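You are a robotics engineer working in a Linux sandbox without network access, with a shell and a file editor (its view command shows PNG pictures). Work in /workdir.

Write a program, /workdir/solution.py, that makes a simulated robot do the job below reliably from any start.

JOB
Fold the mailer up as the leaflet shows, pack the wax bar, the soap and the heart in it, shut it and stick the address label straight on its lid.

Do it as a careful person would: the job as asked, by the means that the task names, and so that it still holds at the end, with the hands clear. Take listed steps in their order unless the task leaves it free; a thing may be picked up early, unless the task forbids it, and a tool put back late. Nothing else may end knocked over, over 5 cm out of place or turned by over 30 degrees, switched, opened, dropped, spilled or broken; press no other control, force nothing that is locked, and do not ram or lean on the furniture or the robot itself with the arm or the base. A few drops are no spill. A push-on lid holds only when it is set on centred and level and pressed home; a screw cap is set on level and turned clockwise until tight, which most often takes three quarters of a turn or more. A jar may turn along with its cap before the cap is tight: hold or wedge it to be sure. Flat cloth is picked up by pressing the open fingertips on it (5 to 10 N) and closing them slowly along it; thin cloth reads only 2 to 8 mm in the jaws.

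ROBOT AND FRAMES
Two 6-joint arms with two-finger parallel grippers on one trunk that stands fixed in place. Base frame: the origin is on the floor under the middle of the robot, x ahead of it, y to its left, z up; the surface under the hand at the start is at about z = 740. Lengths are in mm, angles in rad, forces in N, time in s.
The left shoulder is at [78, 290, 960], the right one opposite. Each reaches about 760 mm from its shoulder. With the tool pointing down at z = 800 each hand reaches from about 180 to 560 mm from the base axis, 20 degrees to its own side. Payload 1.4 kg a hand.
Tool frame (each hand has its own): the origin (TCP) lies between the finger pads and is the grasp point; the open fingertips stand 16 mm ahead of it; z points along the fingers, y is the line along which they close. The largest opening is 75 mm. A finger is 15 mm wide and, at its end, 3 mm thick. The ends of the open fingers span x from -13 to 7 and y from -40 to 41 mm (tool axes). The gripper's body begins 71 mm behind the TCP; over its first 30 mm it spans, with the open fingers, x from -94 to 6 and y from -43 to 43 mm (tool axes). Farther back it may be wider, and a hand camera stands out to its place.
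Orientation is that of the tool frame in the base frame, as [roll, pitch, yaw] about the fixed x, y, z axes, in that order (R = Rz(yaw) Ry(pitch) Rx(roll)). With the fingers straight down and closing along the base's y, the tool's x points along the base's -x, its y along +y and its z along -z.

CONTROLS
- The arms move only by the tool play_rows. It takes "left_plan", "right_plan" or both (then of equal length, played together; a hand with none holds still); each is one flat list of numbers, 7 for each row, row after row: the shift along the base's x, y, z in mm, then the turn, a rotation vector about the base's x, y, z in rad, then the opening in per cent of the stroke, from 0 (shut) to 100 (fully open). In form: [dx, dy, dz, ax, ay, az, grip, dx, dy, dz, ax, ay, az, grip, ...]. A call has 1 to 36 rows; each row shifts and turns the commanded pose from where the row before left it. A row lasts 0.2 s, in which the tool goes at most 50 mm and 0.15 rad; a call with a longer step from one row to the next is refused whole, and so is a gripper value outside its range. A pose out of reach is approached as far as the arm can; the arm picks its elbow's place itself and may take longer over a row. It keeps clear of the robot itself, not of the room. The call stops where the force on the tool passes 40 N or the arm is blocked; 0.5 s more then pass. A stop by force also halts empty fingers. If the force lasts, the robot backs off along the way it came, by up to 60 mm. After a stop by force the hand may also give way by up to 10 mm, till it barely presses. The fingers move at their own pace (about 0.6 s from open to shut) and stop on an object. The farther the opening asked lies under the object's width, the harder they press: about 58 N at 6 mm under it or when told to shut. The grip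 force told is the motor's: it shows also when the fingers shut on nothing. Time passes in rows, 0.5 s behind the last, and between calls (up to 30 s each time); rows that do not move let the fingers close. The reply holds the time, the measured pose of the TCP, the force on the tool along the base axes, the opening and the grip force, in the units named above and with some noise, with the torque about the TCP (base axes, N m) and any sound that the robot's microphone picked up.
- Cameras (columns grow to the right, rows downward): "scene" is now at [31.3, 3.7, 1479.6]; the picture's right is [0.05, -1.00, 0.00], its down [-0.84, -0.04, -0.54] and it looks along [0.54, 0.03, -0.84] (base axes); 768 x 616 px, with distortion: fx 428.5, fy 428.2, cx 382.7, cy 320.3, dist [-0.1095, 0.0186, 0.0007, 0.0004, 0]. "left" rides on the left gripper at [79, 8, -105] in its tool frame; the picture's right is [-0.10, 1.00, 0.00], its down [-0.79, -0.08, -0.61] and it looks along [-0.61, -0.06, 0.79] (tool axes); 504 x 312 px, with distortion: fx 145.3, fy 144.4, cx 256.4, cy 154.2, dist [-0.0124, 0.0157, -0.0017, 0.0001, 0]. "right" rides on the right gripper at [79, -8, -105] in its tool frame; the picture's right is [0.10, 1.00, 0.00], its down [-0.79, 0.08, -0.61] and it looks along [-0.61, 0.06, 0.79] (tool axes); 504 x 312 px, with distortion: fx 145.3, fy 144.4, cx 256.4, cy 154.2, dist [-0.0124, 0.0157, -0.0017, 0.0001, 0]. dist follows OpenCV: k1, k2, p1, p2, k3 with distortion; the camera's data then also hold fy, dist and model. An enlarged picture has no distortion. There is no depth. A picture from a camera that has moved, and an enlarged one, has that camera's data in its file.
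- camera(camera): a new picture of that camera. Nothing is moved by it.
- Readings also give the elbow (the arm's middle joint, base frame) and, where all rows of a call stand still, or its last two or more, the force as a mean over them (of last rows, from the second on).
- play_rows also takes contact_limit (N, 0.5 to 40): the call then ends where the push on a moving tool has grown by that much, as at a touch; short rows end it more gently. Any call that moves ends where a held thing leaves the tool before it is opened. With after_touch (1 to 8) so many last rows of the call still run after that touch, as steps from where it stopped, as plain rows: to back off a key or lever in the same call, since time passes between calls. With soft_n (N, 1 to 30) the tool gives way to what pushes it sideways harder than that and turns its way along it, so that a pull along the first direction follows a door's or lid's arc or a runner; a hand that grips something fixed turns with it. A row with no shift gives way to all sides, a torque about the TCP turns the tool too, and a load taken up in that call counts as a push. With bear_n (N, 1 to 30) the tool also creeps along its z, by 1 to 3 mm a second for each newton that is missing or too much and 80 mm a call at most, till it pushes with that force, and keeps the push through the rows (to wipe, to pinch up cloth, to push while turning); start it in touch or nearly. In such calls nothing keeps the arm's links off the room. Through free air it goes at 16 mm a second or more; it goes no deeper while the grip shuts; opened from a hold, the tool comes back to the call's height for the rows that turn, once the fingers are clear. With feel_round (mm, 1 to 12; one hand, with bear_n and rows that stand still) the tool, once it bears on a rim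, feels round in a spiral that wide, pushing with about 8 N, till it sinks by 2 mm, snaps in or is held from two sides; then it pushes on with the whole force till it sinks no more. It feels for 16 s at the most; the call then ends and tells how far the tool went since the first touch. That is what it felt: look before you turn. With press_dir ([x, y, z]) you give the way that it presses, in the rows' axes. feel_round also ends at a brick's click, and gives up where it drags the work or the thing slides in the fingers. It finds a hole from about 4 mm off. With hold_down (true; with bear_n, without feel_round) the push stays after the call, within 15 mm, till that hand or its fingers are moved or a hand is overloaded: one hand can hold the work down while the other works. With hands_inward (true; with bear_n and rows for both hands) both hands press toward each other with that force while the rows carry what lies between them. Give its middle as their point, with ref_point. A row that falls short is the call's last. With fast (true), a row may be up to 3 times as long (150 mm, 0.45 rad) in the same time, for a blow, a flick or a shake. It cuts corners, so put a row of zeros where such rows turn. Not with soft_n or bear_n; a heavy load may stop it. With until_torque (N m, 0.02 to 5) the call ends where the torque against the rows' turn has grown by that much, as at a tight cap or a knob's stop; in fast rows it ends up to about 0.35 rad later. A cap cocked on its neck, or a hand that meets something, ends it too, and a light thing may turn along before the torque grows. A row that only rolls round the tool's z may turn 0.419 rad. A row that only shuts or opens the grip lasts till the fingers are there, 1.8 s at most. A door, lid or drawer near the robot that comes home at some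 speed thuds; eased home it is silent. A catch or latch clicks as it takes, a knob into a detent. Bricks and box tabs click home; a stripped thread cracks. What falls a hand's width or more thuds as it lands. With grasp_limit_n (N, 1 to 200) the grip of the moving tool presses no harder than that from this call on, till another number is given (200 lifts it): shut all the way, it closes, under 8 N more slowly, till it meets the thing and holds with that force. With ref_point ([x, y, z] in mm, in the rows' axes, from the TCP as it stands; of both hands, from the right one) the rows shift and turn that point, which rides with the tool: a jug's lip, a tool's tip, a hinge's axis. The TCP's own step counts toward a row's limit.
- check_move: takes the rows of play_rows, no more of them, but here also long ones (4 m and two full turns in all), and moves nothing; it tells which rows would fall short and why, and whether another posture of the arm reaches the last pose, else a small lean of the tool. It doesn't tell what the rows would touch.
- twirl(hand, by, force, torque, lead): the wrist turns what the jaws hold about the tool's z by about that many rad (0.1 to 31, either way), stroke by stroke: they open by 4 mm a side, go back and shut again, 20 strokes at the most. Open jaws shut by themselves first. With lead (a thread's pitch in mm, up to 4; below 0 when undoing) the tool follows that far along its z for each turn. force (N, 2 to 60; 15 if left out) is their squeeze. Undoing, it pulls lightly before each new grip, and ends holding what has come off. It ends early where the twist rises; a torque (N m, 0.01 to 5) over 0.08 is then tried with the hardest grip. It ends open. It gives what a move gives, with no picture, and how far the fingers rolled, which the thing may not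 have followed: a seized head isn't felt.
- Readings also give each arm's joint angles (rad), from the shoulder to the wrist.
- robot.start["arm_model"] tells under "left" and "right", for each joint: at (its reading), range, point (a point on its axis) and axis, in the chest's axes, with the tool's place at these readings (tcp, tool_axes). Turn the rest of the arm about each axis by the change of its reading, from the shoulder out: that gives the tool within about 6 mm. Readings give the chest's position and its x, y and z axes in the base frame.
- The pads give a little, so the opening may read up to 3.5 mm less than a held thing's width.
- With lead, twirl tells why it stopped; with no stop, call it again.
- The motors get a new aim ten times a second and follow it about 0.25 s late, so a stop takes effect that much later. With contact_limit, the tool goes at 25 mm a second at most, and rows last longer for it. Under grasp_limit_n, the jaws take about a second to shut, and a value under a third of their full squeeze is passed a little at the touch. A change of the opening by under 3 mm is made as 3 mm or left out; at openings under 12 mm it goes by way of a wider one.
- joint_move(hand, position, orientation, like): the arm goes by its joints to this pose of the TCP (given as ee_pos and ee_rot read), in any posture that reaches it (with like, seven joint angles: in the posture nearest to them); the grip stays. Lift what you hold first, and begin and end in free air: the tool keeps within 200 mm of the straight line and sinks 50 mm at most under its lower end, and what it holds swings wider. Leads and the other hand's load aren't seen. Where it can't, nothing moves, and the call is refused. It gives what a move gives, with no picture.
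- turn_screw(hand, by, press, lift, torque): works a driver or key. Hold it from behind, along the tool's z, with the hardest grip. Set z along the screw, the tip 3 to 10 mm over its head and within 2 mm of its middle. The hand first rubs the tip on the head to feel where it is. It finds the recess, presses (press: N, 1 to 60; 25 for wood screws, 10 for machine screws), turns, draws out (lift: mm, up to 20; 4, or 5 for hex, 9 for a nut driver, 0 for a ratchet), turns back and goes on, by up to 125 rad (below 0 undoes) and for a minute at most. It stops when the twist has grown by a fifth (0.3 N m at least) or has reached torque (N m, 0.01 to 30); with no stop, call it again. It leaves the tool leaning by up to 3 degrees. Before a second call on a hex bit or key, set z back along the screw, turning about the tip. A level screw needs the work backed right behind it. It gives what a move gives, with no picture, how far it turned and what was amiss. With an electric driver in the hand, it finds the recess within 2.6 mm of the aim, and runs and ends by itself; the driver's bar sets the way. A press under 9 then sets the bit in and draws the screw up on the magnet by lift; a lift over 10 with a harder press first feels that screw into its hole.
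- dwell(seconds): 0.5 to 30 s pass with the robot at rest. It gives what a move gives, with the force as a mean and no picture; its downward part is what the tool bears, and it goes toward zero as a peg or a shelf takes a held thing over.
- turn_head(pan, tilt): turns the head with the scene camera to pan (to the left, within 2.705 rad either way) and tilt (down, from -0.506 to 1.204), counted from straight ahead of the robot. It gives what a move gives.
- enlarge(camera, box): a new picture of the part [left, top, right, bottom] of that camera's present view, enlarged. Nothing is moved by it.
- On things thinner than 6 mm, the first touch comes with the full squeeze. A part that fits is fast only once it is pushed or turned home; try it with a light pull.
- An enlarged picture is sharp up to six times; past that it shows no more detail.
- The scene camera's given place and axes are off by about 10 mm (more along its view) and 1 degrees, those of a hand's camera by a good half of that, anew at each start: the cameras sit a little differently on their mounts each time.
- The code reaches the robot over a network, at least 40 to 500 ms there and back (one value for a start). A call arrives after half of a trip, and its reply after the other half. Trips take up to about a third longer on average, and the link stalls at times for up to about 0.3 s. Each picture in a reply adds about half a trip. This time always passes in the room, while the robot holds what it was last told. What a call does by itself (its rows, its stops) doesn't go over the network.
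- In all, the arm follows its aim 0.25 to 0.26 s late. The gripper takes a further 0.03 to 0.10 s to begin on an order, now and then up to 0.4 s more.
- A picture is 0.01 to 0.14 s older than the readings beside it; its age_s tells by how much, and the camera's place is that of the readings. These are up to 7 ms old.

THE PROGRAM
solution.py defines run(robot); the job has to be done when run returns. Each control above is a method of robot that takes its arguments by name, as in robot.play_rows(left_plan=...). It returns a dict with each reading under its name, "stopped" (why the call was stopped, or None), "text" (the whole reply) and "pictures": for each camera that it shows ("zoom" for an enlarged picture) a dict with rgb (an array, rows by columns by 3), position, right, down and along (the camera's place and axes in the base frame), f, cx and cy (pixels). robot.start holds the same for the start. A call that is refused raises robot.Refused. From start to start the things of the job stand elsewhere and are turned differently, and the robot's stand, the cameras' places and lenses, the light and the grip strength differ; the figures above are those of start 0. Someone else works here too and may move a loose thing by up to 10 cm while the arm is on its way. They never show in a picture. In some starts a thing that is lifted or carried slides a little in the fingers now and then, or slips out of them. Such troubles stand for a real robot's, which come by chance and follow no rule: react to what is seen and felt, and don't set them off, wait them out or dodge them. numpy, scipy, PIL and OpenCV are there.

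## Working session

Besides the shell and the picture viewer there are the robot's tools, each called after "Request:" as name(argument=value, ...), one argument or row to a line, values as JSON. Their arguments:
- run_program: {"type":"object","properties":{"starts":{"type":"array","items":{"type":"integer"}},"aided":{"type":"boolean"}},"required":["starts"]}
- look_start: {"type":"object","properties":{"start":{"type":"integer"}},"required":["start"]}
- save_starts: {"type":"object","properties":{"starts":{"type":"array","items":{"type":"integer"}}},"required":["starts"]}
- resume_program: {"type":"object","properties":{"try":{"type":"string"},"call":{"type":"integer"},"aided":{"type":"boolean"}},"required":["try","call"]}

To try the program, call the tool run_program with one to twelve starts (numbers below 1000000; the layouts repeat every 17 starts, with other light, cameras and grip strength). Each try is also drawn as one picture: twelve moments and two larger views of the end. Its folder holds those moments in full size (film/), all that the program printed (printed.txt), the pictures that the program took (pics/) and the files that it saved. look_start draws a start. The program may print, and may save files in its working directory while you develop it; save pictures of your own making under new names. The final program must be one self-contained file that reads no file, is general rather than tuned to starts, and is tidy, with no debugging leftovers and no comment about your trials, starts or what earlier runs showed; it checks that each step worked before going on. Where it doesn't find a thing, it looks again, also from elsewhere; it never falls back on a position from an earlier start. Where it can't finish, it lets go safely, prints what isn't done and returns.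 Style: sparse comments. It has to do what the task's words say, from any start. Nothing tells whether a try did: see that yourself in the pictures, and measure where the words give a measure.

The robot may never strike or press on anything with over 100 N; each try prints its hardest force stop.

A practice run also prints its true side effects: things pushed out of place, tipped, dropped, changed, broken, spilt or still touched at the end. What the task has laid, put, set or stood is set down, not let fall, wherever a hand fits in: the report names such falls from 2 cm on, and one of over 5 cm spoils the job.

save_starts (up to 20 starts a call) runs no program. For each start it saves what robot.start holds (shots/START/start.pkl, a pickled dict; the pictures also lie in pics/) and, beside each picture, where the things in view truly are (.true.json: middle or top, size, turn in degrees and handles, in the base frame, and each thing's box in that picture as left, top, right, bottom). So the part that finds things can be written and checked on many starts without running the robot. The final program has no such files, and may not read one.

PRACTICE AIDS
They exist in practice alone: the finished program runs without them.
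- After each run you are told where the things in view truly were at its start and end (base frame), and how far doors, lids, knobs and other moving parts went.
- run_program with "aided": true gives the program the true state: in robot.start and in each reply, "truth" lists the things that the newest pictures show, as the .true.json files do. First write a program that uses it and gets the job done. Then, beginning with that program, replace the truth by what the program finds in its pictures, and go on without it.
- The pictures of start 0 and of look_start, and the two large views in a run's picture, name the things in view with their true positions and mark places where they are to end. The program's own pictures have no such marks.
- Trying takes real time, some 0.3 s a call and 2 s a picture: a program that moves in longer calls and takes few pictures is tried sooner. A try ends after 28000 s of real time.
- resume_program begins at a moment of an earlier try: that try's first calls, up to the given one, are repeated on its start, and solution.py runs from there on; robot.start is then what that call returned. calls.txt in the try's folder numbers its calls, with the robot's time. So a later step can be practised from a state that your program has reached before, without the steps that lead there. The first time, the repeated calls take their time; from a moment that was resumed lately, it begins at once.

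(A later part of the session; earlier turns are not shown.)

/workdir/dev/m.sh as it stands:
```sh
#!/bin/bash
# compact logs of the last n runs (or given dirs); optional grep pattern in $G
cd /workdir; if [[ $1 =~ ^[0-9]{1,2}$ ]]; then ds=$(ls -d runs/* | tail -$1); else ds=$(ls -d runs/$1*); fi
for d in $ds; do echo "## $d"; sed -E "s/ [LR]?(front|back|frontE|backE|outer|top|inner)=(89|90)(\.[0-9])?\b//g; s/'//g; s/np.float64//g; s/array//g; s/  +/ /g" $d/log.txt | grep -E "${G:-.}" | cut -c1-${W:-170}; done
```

```bash
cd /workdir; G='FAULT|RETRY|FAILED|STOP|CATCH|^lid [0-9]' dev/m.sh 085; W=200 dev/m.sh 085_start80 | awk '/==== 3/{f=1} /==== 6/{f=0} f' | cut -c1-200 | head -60
```

```text
## runs/085_start57
FAULT False
 STOP 53 stopped in row 4 (left hand): the held thing left the tool; the commanded pose is now the measured one
lid 86.16
## runs/085_start66
FAULT False
lid 78.33
RETRY the lid doesnt stay shut
lid 86.16
RETRY the lid doesnt stay shut
lid 86.16
RETRY the lid doesnt stay shut
lid 86.16
RETRY the lid doesnt stay shut
FAILED Traceback (most recent call last):
## runs/085_start72
FAULT False
lid 86.16
## runs/085_start73
FAULT False
 STOP 99 stopped in row 22 (left hand): the force on the tool passed its limit at 40 N (the readings are from after the stop); the commanded pose is now the me
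 STOP 449 stopped in row 4 (left hand): the held thing left the tool; the commanded pose is now the measured one
lid 86.16
## runs/085_start74
FAULT False
lid 86.16
## runs/085_start75
FAULT False
lid 81.46
RETRY the lid doesnt stay shut
lid 81.46
RETRY the lid doesnt stay shut
lid 81.46
RETRY the lid doesnt stay shut
lid 81.46
RETRY the lid doesnt stay shut
FAILED Traceback (most recent call last):
## runs/085_start76
FAULT False
lid 87.73
## runs/085_start77
FAULT False
 STOP 469 stopped in row 9 (left hand): the held thing left the tool; the commanded pose is now the measured one
RETRY the goods dont stay in the mailer
RETRY the goods dont stay in the mailer
RETRY the goods dont stay in the mailer
RETRY the goods dont stay in the mailer
FAILED Traceback (most recent call last):
## runs/085_start78
FAULT True
 STOP 337 stopped in row 1 (right hand): the held thing left the tool; the commanded pose is now the measured one
lid 86.16
## runs/085_start79
FAULT False
lid 86.16
## runs/085_start80
FAULT False
RETRY an ear doesnt stay in
lid 87.73
## runs/085_start81
FAULT False
 STOP 442 stopped in row 4 (left hand): the held thing left the tool; the commanded pose is now the measured one
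lid 86.16
==== 3 folding the right ears
go left 9 0.0
look 0.87 [434.8 54.6 -23.3] front=76.9 back=85.8 LbackE=1.4 RbackE=9.1 front=78
look 0.87 [403.2 49.8 -88.5] front=87.0 back=85.3 LbackE=1.4 RbackE=9.1 front=87 @=(404, 61, 742, -87, 0)
159 front ear L[-55.6 -59. 35. ] e[-0.8 3.7 -3.3] f[-1.7 -1. -4.6] g2.7 R[ 56.9 -43.8 35.1] e[ 0.6 -0.7 -0.1] f[-0.2 -0.9 -0.1] g0.0
160 rest L[-55.5 -59.1 35. ] e[-0.7 3.6 -3.3] f[-1.7 -1. -4.6] g2.7 R[119.2 -21.8 98.1] e[ 1.8 -1.1 -0.8] f[-0.8 0.6 -0.6] g0.0
go right 8 0.0
174 back ear L[-55.6 -59.1 35. ] e[-0.8 3.6 -3.3] f[-1.7 -1. -4.6] g2.7 R[54.4 46.3 31. ] e[1. 3.7 2.2] f[-0.4 0.6 -0.9] g0.0
175 rest L[-55.6 -59.1 34.9] e[-0.8 3.6 -3.4] f[-1.7 -1. -4.5] g2.7 R[120.5 12.6 92.5] e[2.2 0. 0.6] f[-1.4 0.3 -0.9] g0.0
go right 2 0.0
look 0.93 [406.3 50.0 -88.1] front=77.6 back=84.5 LbackE=1.4 RfrontE=95.6 RbackE=-24.6 @=(407, 61, 741, -87, 0)
RETRY an ear doesnt stay in
look 0.93 [406.2 50.0 -88.1] front=77.6 back=84.5 LbackE=1.4 RfrontE=95.6 RbackE=-24.6 
look 0.92 [406.4 50.0 -88.1] front=77.6 back=84.5 LbackE=1.4 RfrontE=95.6 RbackE=-24.6 front=78 back=84 RfrontE=95
look 0.93 [404.9 46.3 -88.6] front=86.7 back=84.2 LbackE=1.4 RfrontE=95.6 RbackE=-24.6 front=87 @=(405, 57, 742, -87, 0)
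203 back ear L[-57.2 -60.4 35. ] e[ 1. 4.1 -3.3] f[-2. -1.1 -3.8] g2.7 R[54.1 44.4 29.9] e[0.6 1.3 0.8] f[-0.5 1. -0.6] g0.0
204 rest L[-57.2 -60.4 35. ] e[ 1. 4.1 -3.3] f[-2. -1.1 -3.8] g2.7 R[121.7 12.7 91.7] e[ 3.4 -0.5 -1.1] f[-1. 0.1 -0.9] g0.0
go right 2 0.0
look 0.93 [404.3 45.8 -88.8] front=77.6 back=77.2 LbackE=1.4 RfrontE=95.4 RbackE=93.2 @=(405, 57, 741, -87, 0)
CHECKPOINT 3 call 208 t 431.2 cpu 27
==== 4 folding the left ears
look 0.9 [404.4 45.7 -88.7] front=77.6 back=77.2 LbackE=1.4 RfrontE=95.4 RbackE=93.2 front=78 RbackE=93 back=77
look 0.88 [384.4 -0.0 -89.7] front=86.4 back=77.5 LbackE=1.4 RfrontE=95.4 RbackE=93.2 front=87 @=(386, 11, 741, -88, 0)
230 front ear L[-56.3 -43.9 32.5] e[-0. -0.4 -2.9] f[-0.1 -0.9 1.4] g0.0 R[ 60.8 -61.4 36.3] e[ 3.2 -0.7 -2. ] f[ 0.2 -0.3 -7.9] g3.1
231 rest L[-117.1 -20.1 95.5] e[ 0.3 0.9 -3.9] f[-2.2 -1.1 2.8] g0.0 R[ 60.8 -61.6 36.3] e[ 3.2 -1. -2. ] f[ 0.1 -0.2 -8. ] g3.1
go left 9 0.0
245 back ear L[-53.6 49.1 28.2] e[-0.1 2.6 -2.6] f[-1.6 -1.8 2.8] g0.0 R[ 61.1 -61.7 36.5] e[ 3.5 -1.1 -1.8] f[-0.2 -0.2 -8.3] g2.7
246 rest L[-118.8 19.4 96.4] e[-0.4 2.4 -1.1] f[-0.6 -0.4 0.7] g0.0 R[ 61.1 -61.7 36.5] e[ 3.5 -1.1 -1.8] f[-0.2 -0.2 -8.3] g2.7
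look 0.92 [385.6 -2.7 -90.4] front=77.6 back=79.8 LfrontE=99.2 LbackE=100.0 RfrontE=95.4 RbackE=93.2 LfrontE=98 RfrontE=92 @=(387, 8, 741, -89, 0)
CHECKPOINT 4 call 250 t 521.3 cpu 31
==== 5 rolling the left wall
look 0.92 [385.6 -2.7 -90.3] front=77.6 back=79.8 LfrontE=99.2 LbackE=100.0 RfrontE=95.4 RbackE=93.2 front=78 back=80
look 0.94 [399.2 2.0 -90.0] front=86.9 back=79.9 LfrontE=99.2 LbackE=100.0 RfrontE=95.4 RbackE=93.2 front=87 @=(401, 13, 741, -89, 0)
260 stand L[-114.7 23. 115.8] e[ 2.5 -6.7 -5.2] f[-2. -1.6 1.8] g59.5
264 under L[-210.8 -37.4 4.7] e[ 1.2 0.6 -2.3] f[-1.1 -0.1 1.4] g0.0
265 down L[-210.9 -37.5 4.7] e[ 1.1 0.5 -2.3] f[-1.1 -0.1 1.3] g0.0
278 up L[-82.6 -34.2 52.3] e[-3.7 0.1 -1.7] f[-0.5 0.2 -2.9] g57.1
279 rest L[-176.4 -32. 133.9] e[ 0. 3. -2.2] f[-0.7 -0.4 0.9] g21.1
look 0.89 [397.6 -1.6 -89.9] front=86.9 back=80.8 LfrontE=99.2 LbackE=100.0 Louter=48.6 Ltop=49.0 Linner=4.0 RfrontE=95.4 RbackE=93.2 Louter=47 @=(399, 10, 741, -89, 0)
285 stand L[-116. 28. 118.4] e[ 1.2 -1.7 -2.7] f[-1.8 -1.9 1.1] g60.2
288 cup L[-82.9 -35.4 66.8] e[-3.6 -0.4 -2.1] f[ 3.3 0.3 -1.6] g54.1
292 over L[-79.6 -34.7 41.7] e[0.2 0.3 4.8] f[ 2.8 0.5 -5.8] g41.1
294 low L[-90. -29.9 16.9] e[2.4 5.1 3.9] f[ 0. -0.2 -1.4] g32.0
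295 shut L[-94.3 -31.5 16.6] e[-0.3 3.5 2.6] f[ 1.1 -0.2 -1.5] g8.8
296 open L[-94.2 -31.8 16.5] e[ 0.1 3.2 -1.5] f[ 0.3 -0.4 0.9] g15.0
 TEXT 297 heard: click, click
297 light L[-95. -31.8 16.7] e[-0.7 3.2 -1.3] f[ 0.4 -0.3 0.7] g8.8
298 down L[-94.9 -32. 15.7] e[-0.7 3. 10.7] f[ 0.7 0.8 -6.3] g8.8
299 off L[-110.3 -35.1 121.1] e[-0.3 -0.1 -3.9] f[-0.5 -0.3 2.1] g69.0
look 0.62 [398.4 -2.5 -89.9] front=86.9 back=76.7 Louter=81.6 RfrontE=95.4 RbackE=93.2 back=75 Linner=98 Ltop=82 @=(400, 8, 743, -88, 1)
look 0.65 [399.6 -3.4 -90.4] front=87.8 back=76.7 Louter=81.6 RfrontE=95.4 RbackE=93.2 
look 0.79 [399.6 -3.3 -90.3] front=87.8 back=76.7 Louter=81.6 RfrontE=95.4 RbackE=93.2 LbackE=-38
311 on L[-91. -20.8 69.7] e[1.4 0.5 0.2] f[-0. -0.2 -5.1] g0.3
312 f12 L[-91.6 -19.5 69.4] e[ 0.9 1.8 -0.1] f[ 0.2 -0.6 -11.8] g0.3
313 f19 L[-91.6 -19.3 69.8] e[0.9 2. 0.3] f[ 0.4 -0.7 -19.1] g0.0
314 off L[-89.1 -25.6 147.3] e[ 1.6 0.1 -1.4] f[-0.2 -0.4 0.6] g0.3
look 0.75 [399.5 -3.4 -90.5] front=88.5 back=76.2 Louter=88.8 Ltop=88.1 Linner=88.5 RfrontE=95.4 RbackE=93.2 Ltop=91 @=(400, 9, 743, -89, 1)
CHECKPOINT 5 call 316 t 670.6 cpu 42
```

```bash
cd /workdir && W=200 dev/m.sh 085_start77 | awk '/==== 10/{f=1} f' | cut -c1-200 | head -60; cat src/goods.py
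```

```text
==== 10 packing the goods
packed {wax bar: (0, 0), soap: (0, 0), heart: (0, 0)}
good wax bar 0.83 (([462.5, 455. ]), 21)
good soap 0.78 (([552.5, 378.5]), 129)
good heart 1.2 (([372.5, 461. ]), 117)
good wax bar 0.94 (([467., 452.]), 21)
look 0.76 [418.4 42.4 -60.2] lid=-0.6 tuck=48.0 Lwing=87.4 Louter=88.8 Ltop=86.8 Linner=87.2 Rwing=91.5 Rtop=91.0 
430 wax bar L[-38.6 5.5 9.1] e[-3.6 -1.8 -1. ] f[0.1 0.1 0.1] g46.4 R[ 337.5 -397.5 215.8] e[-0.9 2.1 -4.2] f[-0. -0.2 3. ] g0.0
look 0.74 [418.4 42.4 -60.2] lid=-0.6 tuck=48.0 Lwing=87.4 Louter=88.8 Ltop=86.8 Linner=87.2 Rwing=91.5 Rtop=91.0 
packed {wax bar: (501, ([-39. , 6.3])), soap: (0, 0), heart: (0, 0)}
good soap 0.79 (([552.5, 378.5]), 129)
good heart 1.2 (([372.5, 461. ]), 117)
good soap 0.73 (([558.5, 368. ]), 126)
look 0.74 [418.4 42.4 -60.2] lid=-0.6 tuck=48.0 Lwing=87.4 Louter=88.8 Ltop=86.8 Linner=87.2 Rwing=91.5 Rtop=91.0 
446 soap L[30.6 4.9 11.3] e[-2.4 -2.3 1.3] f[ 0.7 0.7 -1.3] g52.2 R[ 337.2 -397.7 216. ] e[-1.2 1.9 -4.1] f[ 0. -0.2 3. ] g0.0
look 0.73 [418.4 42.4 -60.2] lid=-0.6 tuck=48.0 Lwing=87.4 Louter=88.8 Ltop=86.8 Linner=87.2 Rwing=91.5 Rtop=91.0 
packed {wax bar: (515, ([-38.9, 6.6])), soap: (418, ([29.5, -5.4])), heart: (0, 0)}
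look 0.72 [418.4 42.4 -60.2] lid=-0.6 tuck=48.0 Lwing=87.4 Louter=88.8 Ltop=86.8 Linner=87.2 Rwing=91.5 Rtop=91.0 
455 between L[-8.5 5.8 7.8] e[-2.3 -1.5 -0.2] f[-0. 0.1 -0.1] g0.0
456 spread L[3.1 6.4 7.2] e[ 2.4 -0.9 -0.5] f[-0.1 -0.1 0.1] g47.0 R[ 336.9 -398. 216.1] e[-1.4 1.6 -4. ] f[-0. -0.1 2.9] g0.0
look 0.73 [418.7 42.1 -60.2] lid=-0.6 tuck=48.0 Lwing=87.4 Louter=88.8 Ltop=86.8 Linner=87.2 Rwing=91.5 Rtop=91.0 @=(427, 42, 741, -60, 0)
packed {wax bar: (518, ([-50.1, 5.7])), soap: (394, ([54.3, -2.8])), heart: (0, 0)}
good heart 1.2 (([372.5, 461. ]), 117)
good heart 1.52 (([374., 458.]), 111)
 STOP 469 stopped in row 9 (left hand): the held thing left the tool; the commanded pose is now the measured one
look 0.73 [418.6 42.1 -60.2] lid=-0.6 tuck=48.0 Lwing=87.4 Louter=88.8 Ltop=86.8 Linner=87.2 Rwing=91.5 Rtop=91.0 
packed {wax bar: (527, ([-50.1, 5.9])), soap: (398, ([54.6, -2.6])), heart: (0, 0)}
good heart 0.76 (([368., 341.]), 96)
good heart 1.73 (([368., 332.]), -48)
look 0.72 [418.6 42.1 -60.2] lid=-0.6 tuck=48.0 Lwing=87.4 Louter=88.8 Ltop=86.8 Linner=87.2 Rwing=91.5 Rtop=91.0 
packed {wax bar: (523, ([-50.1, 5.7])), soap: (399, ([54.8, -3. ])), heart: (0, 0)}
good heart 0.76 (([368., 341.]), 96)
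good heart 1.74 (([371. , 330.5]), -42)
look 0.73 [418.6 42.1 -60.2] lid=-0.6 tuck=48.0 Lwing=87.4 Louter=88.8 Ltop=86.8 Linner=87.2 Rwing=91.5 Rtop=91.0 
packed {wax bar: (532, ([-50. , 6.1])), soap: (396, ([54.5, -2.9])), heart: (0, 0)}
good heart 0.76 (([368., 341.]), 96)
good heart 1.73 (([369.5, 332. ]), -48)
look 0.72 [418.7 42.1 -60.2] lid=-0.6 tuck=48.0 Lwing=87.4 Louter=88.8 Ltop=86.8 Linner=87.2 Rwing=91.5 Rtop=91.0 
packed {wax bar: (526, ([-50.2, 5.7])), soap: (397, ([54.6, -2.8])), heart: (0, 0)}
good heart 0.76 (([368., 341.]), 96)
good heart 1.73 (([369.5, 332. ]), -48)
look 0.72 [418.6 42.1 -60.2] lid=-0.6 tuck=48.0 Lwing=87.4 Louter=88.8 Ltop=86.8 Linner=87.2 Rwing=91.5 Rtop=91.0 
packed {wax bar: (526, ([-50.1, 6. ])), soap: (395, ([54.5, -2.7])), heart: (0, 0)}
good heart 0.76 (([368., 341.]), 96)
good heart 1.72 (([368., 332.]), -48)
look 0.72 [418.6 42.1 -60.2] lid=-0.6 tuck=48.0 Lwing=87.4 Louter=88.8 Ltop=86.8 Linner=87.2 Rwing=91.5 Rtop=91.0 
packed {wax bar: (530, ([-50. , 5.9])), soap: (394, ([54.4, -2.7])), heart: (0, 0)}
good heart 0.76 (([368., 341.]), 96)
good heart 1.73 (([369.5, 332. ]), -48)
look 0.72 [418.6 42.1 -60.2] lid=-0.6 tuck=48.0 Lwing=87.4 Louter=88.8 Ltop=86.8 Linner=87.2 Rwing=91.5 Rtop=91.0 
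packed {wax bar: (527, ([-50.3, 5.9])), soap: (399, ([54.6, -2.9])), heart: (0, 0)}
good heart 0.75 (([369.5, 339.5]), 90)
good heart 1.74 (([369.5, 329. ]), -51)
look 0.72 [418.6 42.1 -60.2] lid=-0.6 tuck=48.0 Lwing=87.4 Louter=88.8 Ltop=86.8 Linner=87.2 Rwing=91.5 Rtop=91.0 
packed {wax bar: (529, ([-50. , 5.7])), soap: (392, ([54.4, -2.6])), heart: (0, 0)}
good heart 0.76 (([368., 341.]), 96)
good heart 1.74 (([369.5, 332. ]), -48)
look 0.72 [418.6 42.1 -60.2] lid=-0.6 tuck=48.0 Lwing=87.4 Louter=88.8 Ltop=86.8 Linner=87.2 Rwing=91.5 Rtop=91.0 
RETRY the goods dont stay in the mailer
look 0.72 [418.7 42.1 -60.2] lid=-0.6 tuck=48.0 Lwing=87.4 Louter=88.8 Ltop=86.8 Linner=87.2 Rwing=91.5 Rtop=91.0 


HEART = vec(*[(25.5 * math.sin(t) ** 3, 4 + 1.59 * np.dot((13, -5, -2, -1), np.cos(t * np.arange(1, 5)))) for t in np.linspace(0, 2 * math.pi, 32)])
GOODS = {"wax bar": flat_outline(vec((45, -20.5), (45, 20.5))), "soap": flat_outline(vec((34, -23.5), (34, 23.5))), "heart": HEART}
# Where the jaws take each thing: their middle in its frame, the bearing across them, and the width between them.
GRASPS = {"wax bar": [(0, 0, 0, 41)], "soap": [(0, 0, 0, 47)], "heart": [(0, 9, 90, 51), (-6.5, 3.3, 46, 45), (6.5, 3.3, -46, 45)]}
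THICK = 16.0


def rim_of(name, place):
    return apply(place, np.pad(GOODS[name], ((0, 0), (0, 1))))


def colours(view):
    """Masks of each thing's colour, of its paper band and of the bare table, told apart by how they differ from the table."""
    r, g, b = np.log(np.moveaxis(cv2.GaussianBlur(view.rgb, (3, 3), 0), -1, 0) + 8.0)
    u, v = (d - np.median(d[view.wood] if view.wood.any() else d) for d in (r - g, b - g))
    own = {"wax bar": (v > 0.5) & (v + 2 * u > 0.45) & (u < 0.2), "soap": (u < -0.04) & (u > -0.35) & (v < -0.13), "heart": u > 0.4}
    return own, (v > 0.2) & (np.abs(u + 0.2) < 0.2), (np.abs(u) < 0.1) & (np.abs(v) < 0.13) | view.teal


def find_left_edge(view, edge):
    grid = np.moveaxis(np.mgrid[edge + 40:640:4, 380:600:2, TABLE:TABLE + 1], 0, -1)[:, :, 0]
    return 380 + 2 * (view.sample(colours(view)[2], view.project(grid)).mean(0) > 0.25).sum()


def find_good(view, hidden, name, near, reach, edge):
    """The thing's place within reach of the point near on the level where it lies, or None."""
    own, paper, bare = colours(view)
    vote = np.where(own[name], 1.0, np.where(bare | np.any(list(own.values()), 0), -1.0, 0.3 * paper)) * (1 - hidden)
    cell, k = 1.5, 46

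    def ground(image, middle, n):
        grid = middle + cell * np.moveaxis(np.mgrid[-n:n + 1, -n:n + 1, :1], 0, -1)[:, :, 0]
        return grid, view.sample(image, view.project(grid))

    grid, seen = ground(own[name] * (1 - hidden), near + THICK / 2 * Z, int(reach / cell))
    seen = cv2.GaussianBlur(np.float32(seen * (grid[..., 0] > edge)), (0, 0), 15, borderType=cv2.BORDER_CONSTANT)
    middle = grid[np.unravel_index(seen.argmax(), seen.shape)]
    grid, seen = ground(vote, middle, k + 30)
    ray = middle - view.pose[:3, 3]
    best = (0, None)
    for yaw in range(0, 360 if name == "heart" else 180, 3):
        shape = np.zeros((2 * k + 1,) * 2, np.uint8)
        for z in np.linspace(-0.45, 0.45, 4) * THICK:
            outline = GOODS[name] @ turn(Z, yaw)[:2, :2].T + z * ray[:2] / ray[2]
            cv2.fillPoly(shape, [np.int32((outline / cell + k)[:, ::-1] * 16)], 1, shift=4)
        score = cv2.matchTemplate(seen, np.float32(shape), cv2.TM_CCORR)
        i, j = np.unravel_index(score.argmax(), score.shape)
        best = max(best, (score[i, j], level(*grid[i + k, j + k, :2], yaw, near[2])), key=lambda b: b[0])
    share = best[0] * cell ** 2 / cv2.contourArea(np.float32(GOODS[name]))
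    log('good', name, share, best[1] is not None and (best[1][:2, 3], round(yaw_of(best[1]))))
    return best[1] if share > 0.42 else None


def see_goods(b, names):
    """Finds the things on the table, where need be with the left hand's camera."""
    rig, middle = b.rig, vec(b.edge + 250, 290, TABLE)
    view = rig.close_up(middle, 380)
    hidden = arm_mask(view, shapes_now(rig)); keep(view.rgb)
    found = {n: find_good(view, hidden, n, middle, 310, b.edge - 30) for n in names}
    for x, y, spin in ((400, 300, 180), (380, 120, 200), (300, 420, 160), (390, -20, 130)):
        missing = [n for n in names if found[n] is None]
        if missing:
            b.go(L, Way(hand_pose((x, y, TABLE + 230), -10, 0, spin), 75))
            view = rig.hand_view(L)
            hidden = arm_mask(view, shapes_now(rig))
            found |= {n: find_good(view, hidden, n, vec(x + 60, y, TABLE), 260, b.edge - 30) for n in missing}
    for n in names:
        if found[n] is None:
            raise Failed(f"the {n} is not to be seen")
    return found


def grasp_pose(grip, lean, tilt=0):
    """The hand at a level frame whose y runs from jaw to jaw, leaning toward its camera."""
    return grip @ hand_pose((-lean / 11, 0, 6 + abs(tilt) / 3), lean, tilt, 0)


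def leeway(b, t):
    shapes, dots = [Shape(b.rig.arm[L], shifted(t, up * Z), 70) for up in (0, 50)], b.standing()[::3]
    return min(min(100 * s.room - 12, s.off_trunk() - 12, s.off_table() - 5, s.distance(dots).min()) for s in shapes)


def grasps(b, name, place, others, leans):
    """The ways in which the left hand can take the thing, the best first: its grip in the thing's frame, width, lean and tilt."""
    ways = []
    for (x, y, bearing, width), flip, lean, tilt in itertools.product(GRASPS[name], (0, 180), leans, (0, -8, 8)):
        grip = level(x, y, bearing + flip, 0)
        room = leeway(b, grasp_pose(place @ grip, lean, tilt))
        jaws = apply(place @ grip, [(0, s * (width / 2 + 12), 0) for s in (1, -1)])
        free = min([np.linalg.norm(rim_of(n, p)[:, None] - jaws, axis=-1).min() for n, p in others.items()] + [20])
        if room > 0:
            ways.append((min(room, 12) + free - abs(tilt) - abs(lean - 15) / 5, (grip, width, lean, tilt)))
    return [way for _, way in sorted(ways, key=lambda w: -w[0])]


def holds(rig, width):
    return abs(rig.width(L) - width) < 7


def pick(b, name, place, grip, width, lean, tilt):
    """Takes the thing and lifts it a little. Gives the pose of the hand where it took it, or None."""
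    rig, gap = b.rig, min(width + 24, 72)
    b.go(L, Way(backed(grasp_pose(place @ grip, lean, tilt), 25, 35), gap))
    view = rig.hand_view(L, [130, 50, 380, 205]); keep(view.rgb)
    seen = find_good(view, arm_mask(view, shapes_now(rig)[:1]), name, place[:3, 3], 50, b.edge - 30)
    if seen is None:
        return None
    if name != "heart" and seen[:3, 0] @ place[:3, 0] < 0:
        seen = seen @ level(0, 0, 180, 0)
    if np.linalg.norm(seen[:3, 3] - place[:3, 3]) > 25 or abs(wrap(yaw_of(seen) - yaw_of(place))) > 20:
        return None
    low = grasp_pose(seen @ grip, lean, tilt)
    rig.move({L: [shifted(low, 25 * Z), low]}, 10)
    rig.settle(L, low[:3, 3], 1.5, tries=2)
    rig.grip(L, 0, grasp_limit_n=GRIP)
    if holds(rig, width) and rig.move({L: shifted(low, 38 * Z)}, 10, holding=True) and holds(rig, width):
        return low
    log('pick failed', rig.width(L))
    if rig.width(L) > 25:
        rig.move({L: shifted(low, 2 * Z)}, 10)
    b.leave(L, 15, 50, gap)
    return None


def set_down(b, t, width):
    rig = b.rig
    rig.move({L: [shifted(t, 6 * Z), shifted(t, -0.5 * Z)]}, 6)
    rig.move({L: [Way(gap=width + 5)] * 3})


def put_on_table(b, t, width):
    if holds(b.rig, width):
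        b.bring(L, Way(shifted(t, 40 * Z), 0), 50)
    if b.rig.width(L) > 30:
        set_down(b, t, width)
        b.leave(L, 15, 50, width + 16)


def draw_near(b, place):
    """Draws a thing that can't be grasped where it lies toward the free part of the table, with a finger on its top."""
    top = place[:3, 3] + THICK * Z
    toward = unit(vec(400, 380, top[2]) - top)
    start, end = finger_pose(L, top), finger_pose(L, top + 90 * toward)
    b.go(L, Way(shifted(start, 45 * Z), 0))
    b.rig.move({L: [start, Way(force=-5 * Z), Way(end, 0, 2 * toward - 5 * Z)]}, 10)
    b.leave(L)


def in_the_way(name, place):
    """Tells whether the thing lies where the blank is turned or where the hand gets under its lid."""
    x, y, _ = rim_of(name, place).T
    return (y < np.where((x > 315) & (x < 490), 398, 298)).any()


def park_good(b, name, found):
    """Puts the thing down where the folding leaves it alone and the hand can take it again for packing."""
    place, others = found[name], {n: p for n, p in found.items() if n != name}
    spots = [vec(x, min(b.left_edge - 36, 458) - y, TABLE) for x, y in ((560, 0), (565, 92), (470, 0), (370, 0), (270, 0), (635, 48), (232, 92))]
    spots = [p for p in spots if p[0] > b.edge + 45 and all(np.linalg.norm(p - o[:3, 3]) > 88 for o in others.values())]
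    for way, spot, swing in itertools.product(grasps(b, name, place, others, (-25, -10, 5, 15, 25, 35, 45)), spots, (0, -20, 20, -40, 40, -80, 80)):
        goal = level(*spot[:2], math.degrees(math.atan2(300 - spot[1], 60 - spot[0])) + swing)
        there = grasp_pose(goal, *way[2:])
        if not in_the_way(name, shifted(goal @ inv(way[0]), -5 * Y)) and min(leeway(b, there), leeway(b, grasp_pose(goal, PACK_LEAN))) > 4:
            log('park', name, way[1:], spot, swing)
            if pick(b, name, place, *way) is not None:
                put_on_table(b, there, way[1])
            break
    else:
        draw_near(b, place)
    b.park(L)


def clear_goods(b):
    for _ in range(6):
        found = see_goods(b, GOODS)
        left = [n for n, p in found.items() if in_the_way(n, p)]
        if not left:
            return b.park(L)
        park_good(b, max(left, key=lambda n: found[n][1, 3]), found)
    raise Failed("the goods can't be moved out of the way")


PACK_LEAN = 36


def packed(b):
    """The things whose colour shows on the mailer's floor, with how far to the right they lie."""
    view = b.rig.close_up(apply(b.mailer.place, (0, 0, 20)), 330); keep(view.rgb)
    own, grid = colours(view)[0], np.mgrid[-86:87:2, -56:57:2, 14:15].reshape(3, -1).T
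    uv = view.project(apply(b.mailer.place, grid))
    seen = {n: grid[view.sample(own[n], uv) > 0.5] for n in GOODS}
    log('packed', {n: (len(p), p.mean(0)[:2] if len(p) else 0) for n, p in seen.items()})
    return {n: p[:, 0].mean() for n, p in seen.items() if len(p) > 70}


def in_mailer(b, x, up=0.0, back=0.0, y=4):
    return backed(grasp_pose(b.mailer.place @ level(x, y, -90, CARD + up), PACK_LEAN, -np.clip(x, -35, 35) / 6), back)


def way_in(b, x):
    """Low round the lid and in from the front."""
    return [in_mailer(b, -250, 52, y=50), in_mailer(b, -150, 15, 95), in_mailer(b, x / 2, 15, 95), in_mailer(b, x, 54, 14), in_mailer(b, x, 24)]


def pack_good(b, name, x, found, up=0.0):
    rig, others = b.rig, {n: p for n, p in found.items() if n != name}
    ways = [way for way in grasps(b, name, found[name], others, (PACK_LEAN,)) if way[3] == 0]
    if not ways:
        return park_good(b, name, found)
    width, taken, path = ways[0][1], pick(b, name, found[name], *ways[0]), way_in(b, x)
    if taken is None:
        return b.park(L)
    if b.bring(L, Way(path[0], 0), 50) and b.unmoved() and rig.move({L: path[1:]}, 18, holding=True):
        set_down(b, in_mailer(b, x, up), width); S(b, name, rad=150)
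        rig.move({L: path[-1]}, 10)
        rig.move({L: path[-2::-1]}, 28)
    else:
        put_on_table(b, taken, width)
    b.park(L)


def make_room(b, x, gap):
    """Parts two packed things with the backs of the jaws. The hand errs the way that it did when it set them down."""
    rig, path, middle = b.rig, way_in(b, x), np.clip(-5.5 - x, -8, 3)
    b.approach(L, Way(path[0], 0))
    rig.move({L: path[1:]}, 28)
    rig.move({L: in_mailer(b, x, -1)}, 6); Q(b, 'between', (0, 0, 10))
    rig.move({L: [Way(in_mailer(b, x + (middle - x) * min(2 * s, 1), -1), gap * s) for s in np.linspace(0.1, 1, 10)] + [Way()] * 3}); S(b, 'spread', rad=150)
    rig.move({L: [Way(gap=gap - 12), in_mailer(b, middle, 24)]}, 10)
    rig.move({L: way_in(b, 0)[-2::-1]}, 28)
    b.park(L)


def draw_in(b, x):
    """Draws a packed thing out of the way of the lid's wing, with a finger on its top."""
    rig, side = b.rig, np.sign(x)
    path, inward = way_in(b, side * min(abs(x) - 12, 47)), -side * b.mailer.place[:3, 0]
    top = shifted(path[-1], -13 * Z)
    b.approach(L, Way(path[0], 0))
    rig.move({L: path[1:]}, 28)
    rig.move({L: [top, Way(force=-4 * Z)]}, 4); Q(b, 'top', (0, 0, 10))
    start = rig.tip(L)
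    for drag in np.arange(0.7, 5, 0.7):
        if (rig.tip(L) - start) @ inward < 7:
            rig.move({L: Way(shifted(top, 8 * inward), 0, drag * inward - 4 * Z)}, 4); Q(b, 'drawn', (0, 0, 10))
    b.leave(L, 14, 10)
    rig.move({L: way_in(b, 35 * side)[-2::-1]}, 20)
    b.park(L)
```

```bash
cd /workdir && for s in 66 75 78 72 79; do echo "## $s"; W=200 dev/m.sh 085_start$s | awk '/CHECKPOINT 10/{print p} {p=$0} /==== 11/{f=1} /==== 12/{f=0} f' | grep -vE '^go|====' | head -14 | cut -c1-150; done; ls runs/085_start66/pics | grep png | tail -16 | tr '\n' ' ';  ls runs/085_start75/pics | grep png | tail -16| tr '\n' ' '
```

```text
## 66
packed {wax bar: (418, ([-49.7, 3.8])), soap: (447, ([54.3, -4.7])), heart: (343, ([-0.9, 5.5]))}
look 0.68 [417.5 46.7 -60.3] front=88.8 lid=-0.9 tuck=48.0 Lwing=86.2 Ltop=87.3 Linner=87.3 Rwing=87.6 Rtop=93.1 Rinner=91.8 
479 pushed L[-12.4 32.8 162.8] e[-2.4 -8.3 2.5] f[ 0.3 1. -5.1] g58.9
480 wedged L[-12.9 27.5 158.2] e[-2.9 -9.1 3.3] f[ 0.5 1.4 -4.9] g37.8
481 led L[-13. -34.4 78.8] e[-3. -1.9 -3.7] f[ 0.6 1.8 -2.3] g37.8
482 swung L[-11.8 -40. 84.7] e[-3.5 -2.6 -0.8] f[ 0.3 -0.1 -3. ] g41.2
483 down L[-11.7 -49.9 61. ] e[-4.2 2.1 8. ] f[ 1.4 1. -8.5] g62.3
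484 f L[-12.7 -48.3 61.7] e[-5.2 3.8 8.6] f[ 1.6 0.9 -12.7] g62.5
485 f L[-12.8 -46.1 62.5] e[-5.4 5.9 9.5] f[ 1.5 0.4 -18.9] g62.9
487 off L[-22.8 -55.3 140.4] e[-2.7 -0.7 1.7] f[ 0.5 0.8 -1.2] g62.1
look 0.49 [419.5 47.4 -60.3] front=88.8 lid=90.5 tuck=89.0 Lwing=86.2 Ltop=87.3 Linner=87.3 Rwing=87.6 Rtop=93.1 Rinner=91.8 Llid wing=89 @=(420, 52, 
lid 78.33
RETRY the lid doesnt stay shut
look 0.52 [419.2 47.7 -60.3] front=88.8 lid=78.3 tuck=95.0 Lwing=86.2 Ltop=87.3 Linner=87.3 Rwing=87.6 Rtop=93.1 Rinner=91.8 
## 75
packed {wax bar: (372, ([-53.3, 6.6])), soap: (489, ([50.1, -2.2])), heart: (350, ([1.1, 0.2]))}
look 0.69 [417.1 45.4 -60.3] front=88.9 lid=-0.9 tuck=48.0 Lwing=87.4 Louter=88.9 Ltop=87.2 Linner=87.0 Rwing=86.3 Rtop=91.1 
518 pushed L[ -9.9 30.5 158.7] e[ 0.1 -10.3 -1.5] f[-1.1 1.7 -3.6] g60.3
519 wedged L[-10. 25.6 156.5] e[ 0. -10.7 1.6] f[-0.2 1.5 -3.9] g38.4
520 led L[-10.4 -35.3 79.4] e[-0.4 -2.6 -2.8] f[ 0.6 1.7 -2.7] g38.4
521 swung L[ -7.6 -41.7 82.1] e[ 0.7 -4. -3.2] f[-0.8 -0.8 -1.3] g41.9
522 down L[-11.2 -48.7 61.4] e[-3.7 3.5 8.6] f[ 2.4 0.8 -9. ] g62.0
523 f L[-10.4 -48.4 61.3] e[-2.9 3.8 8.5] f[ 2. 0.6 -12.6] g62.2
524 f L[-10.8 -48. 61.3] e[-3.3 4.2 8.5] f[ 1.8 0.4 -18.6] g62.3
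526 off L[-15.6 -57.3 136.6] e[ 1.7 -0.4 -1.1] f[-0.7 -0.5 0.7] g61.7
look 0.5 [417.2 45.7 -60.0] front=88.9 lid=90.5 tuck=89.0 Lwing=87.4 Louter=88.9 Ltop=87.2 Linner=87.0 Rwing=86.3 Rtop=91.1 @=(425, 37, 741, -62, 0)
lid 81.46
RETRY the lid doesnt stay shut
look 0.54 [417.3 45.7 -60.0] front=88.9 lid=81.5 tuck=95.0 Lwing=87.4 Louter=88.9 Ltop=87.2 Linner=87.0 Rwing=86.3 Rtop=91.1 
## 78
packed {wax bar: (549, ([-45.9, 7.6])), soap: (495, ([55.2, -0. ])), heart: (337, ([ 7.2, -1.5]))}
look 0.65 [421.1 41.6 -60.5] lid=-0.3 tuck=48.0 Lwing=88.0 Louter=88.8 Ltop=86.1 Linner=86.7 Rwing=88.0 
493 pushed L[-11.9 32.5 159.9] e[-1.9 -9.6 -0.4] f[ 0.4 1.4 -4.2] g58.1
494 wedged L[-11.9 29.1 155.5] e[-1.9 -8.4 0.5] f[ 0.5 1.3 -3.9] g37.4
495 led L[-10.6 -22.9 109.4] e[-0.6 -6.2 -8.4] f[-0. 0.1 -1.6] g37.7
496 swung L[ -8.8 -37.7 84.5] e[-0.5 -1.4 -1.9] f[ 0.7 -1. -2.7] g42.5
497 down L[-11. -47.7 51.9] e[-3.6 3.5 -2.1] f[ 0.9 -0.8 -3.8] g62.2
498 f L[-10.9 -46.3 52.3] e[-3.5 5. -1.8] f[ 0.4 -1.6 -7.4] g62.2
499 f L[-11.6 -44.6 52.9] e[-4.2 6.6 -1.1] f[ 0.3 -1.8 -13.5] g62.2
501 off L[-20.8 -53.2 125.7] e[-2.7 0.4 -4. ] f[ 0. -0.6 1.3] g61.8
look 0.4 [418.4 41.4 -59.8] lid=90.5 tuck=89.0 Lwing=88.0 Louter=88.8 Ltop=86.1 Linner=86.7 Rwing=88.0 @=(409, 41, 741, -60, 0)
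lid 86.16
CHECKPOINT 11 call 505 t 1188.3 cpu 72
## 72
packed {wax bar: (515, ([-49. , 6.1])), soap: (506, ([54. , -1.4])), heart: (355, ([6.2, 3.1]))}
look 0.64 [417.3 46.8 -59.8] front=88.9 lid=-1.8 tuck=48.0 Lwing=89.5 Ltop=85.8 Linner=85.9 Rwing=86.5 Rtop=93.2 Rinner=93.1 
499 pushed L[-13.8 32.8 161.5] e[-3.8 -9.6 1. ] f[-0.1 1.3 -4.9] g57.7
500 wedged L[-12.9 27.5 157.1] e[ -2.9 -10.1 1.8] f[ 0.3 1.7 -4.5] g38.6
501 led L[-12.8 -33.2 80.3] e[-2.8 -0.5 -1.8] f[-0.7 0.8 -3.3] g38.3
502 swung L[-11.1 -40. 80. ] e[-2.8 -2.3 -5.2] f[-1.3 -1.6 -0.2] g42.0
503 down L[-13.5 -49.7 52. ] e[-6. 2.5 -0.8] f[-0.4 -0.5 -3.6] g62.1
504 f L[-13.5 -47.9 51.6] e[-6. 4.3 -1.2] f[-0.8 -1.4 -7. ] g62.1
505 f L[-13.5 -48.8 51.2] e[-6.1 3.4 -1.6] f[ -0.8 -1.4 -13.2] g62.3
507 off L[-24.6 -54.7 124.4] e[-4. 2.3 -3.5] f[-1. -1.1 1.9] g61.8
look 0.5 [419.3 47.1 -59.4] front=88.9 lid=90.5 tuck=89.0 Lwing=89.5 Ltop=85.8 Linner=85.9 Rwing=86.5 Rtop=93.2 Rinner=93.1 @=(430, 50, 741, -59, 0)
lid 86.16
CHECKPOINT 11 call 511 t 1071.0 cpu 73
## 79
packed {wax bar: (569, ([-53.7, 8.3])), soap: (555, ([55.5, 3.4])), heart: (359, ([-0.3, 7.9]))}
look 0.73 [416.1 44.9 -60.0] lid=-1.0 tuck=48.0 Lwing=87.4 Louter=88.9 Ltop=86.9 Linner=87.2 Rwing=86.8 
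499 pushed L[-10.9 31.9 162.3] e[ -0.9 -10.5 1.8] f[ 1. 1.7 -4.9] g57.5
500 wedged L[-11.4 27.7 159.5] e[ -1.4 -10.1 4.3] f[ 1.7 2.1 -5.3] g38.4
501 led L[-10.7 -31.7 81.7] e[-0.7 0.2 -1.4] f[ 0.5 0.6 -1.3] g38.5
502 swung L[ -7.8 -37.5 86.7] e[ 0.5 -0.6 0.7] f[ 1. -0.1 -3.1] g41.4
503 down L[ -9.7 -49.8 52.3] e[-2.2 1.8 -1.2] f[ 0.6 -0.2 -3.6] g61.9
504 f L[ -8.9 -49.9 51.6] e[-1.4 1.7 -2. ] f[ 0. -0.5 -7.1] g62.2
505 f L[ -8.5 -51.8 51.3] e[-1.1 -0.2 -2.3] f[ 0. -0.3 -13.4] g62.2
507 off L[-15.1 -55.6 131. ] e[0.7 3.4 2.8] f[ 0.6 0.2 -0.5] g61.7
look 0.42 [422.5 48.4 -59.8] lid=90.5 tuck=89.0 Lwing=87.4 Louter=88.9 Ltop=86.9 Linner=87.2 Rwing=86.8 Llid wing=89 @=(427, 45, 741, -61, 0)
lid 86.16
CHECKPOINT 11 call 511 t 1095.9 cpu 70
528_zoom.png 530_zoom.png 542_zoom.png 544_zoom.png 545_zoom.png 547_zoom.png 554_zoom.png 557_zoom.png 558_zoom.png 560_zoom.png 567_zoom.png 569_zoom.png 570_zoom.png 572_zoom.png 579_zoom.png 581_zoom.png 567_zoom.png 569_zoom.png 581_zoom.png 583_zoom.png 584_zoom.png 586_zoom.png 593_zoom.png 595_zoom.png 596_zoom.png 598_zoom.png 606_zoom.png 608_zoom.png 609_zoom.png 611_zoom.png 618_zoom.png 620_zoom.png 
```

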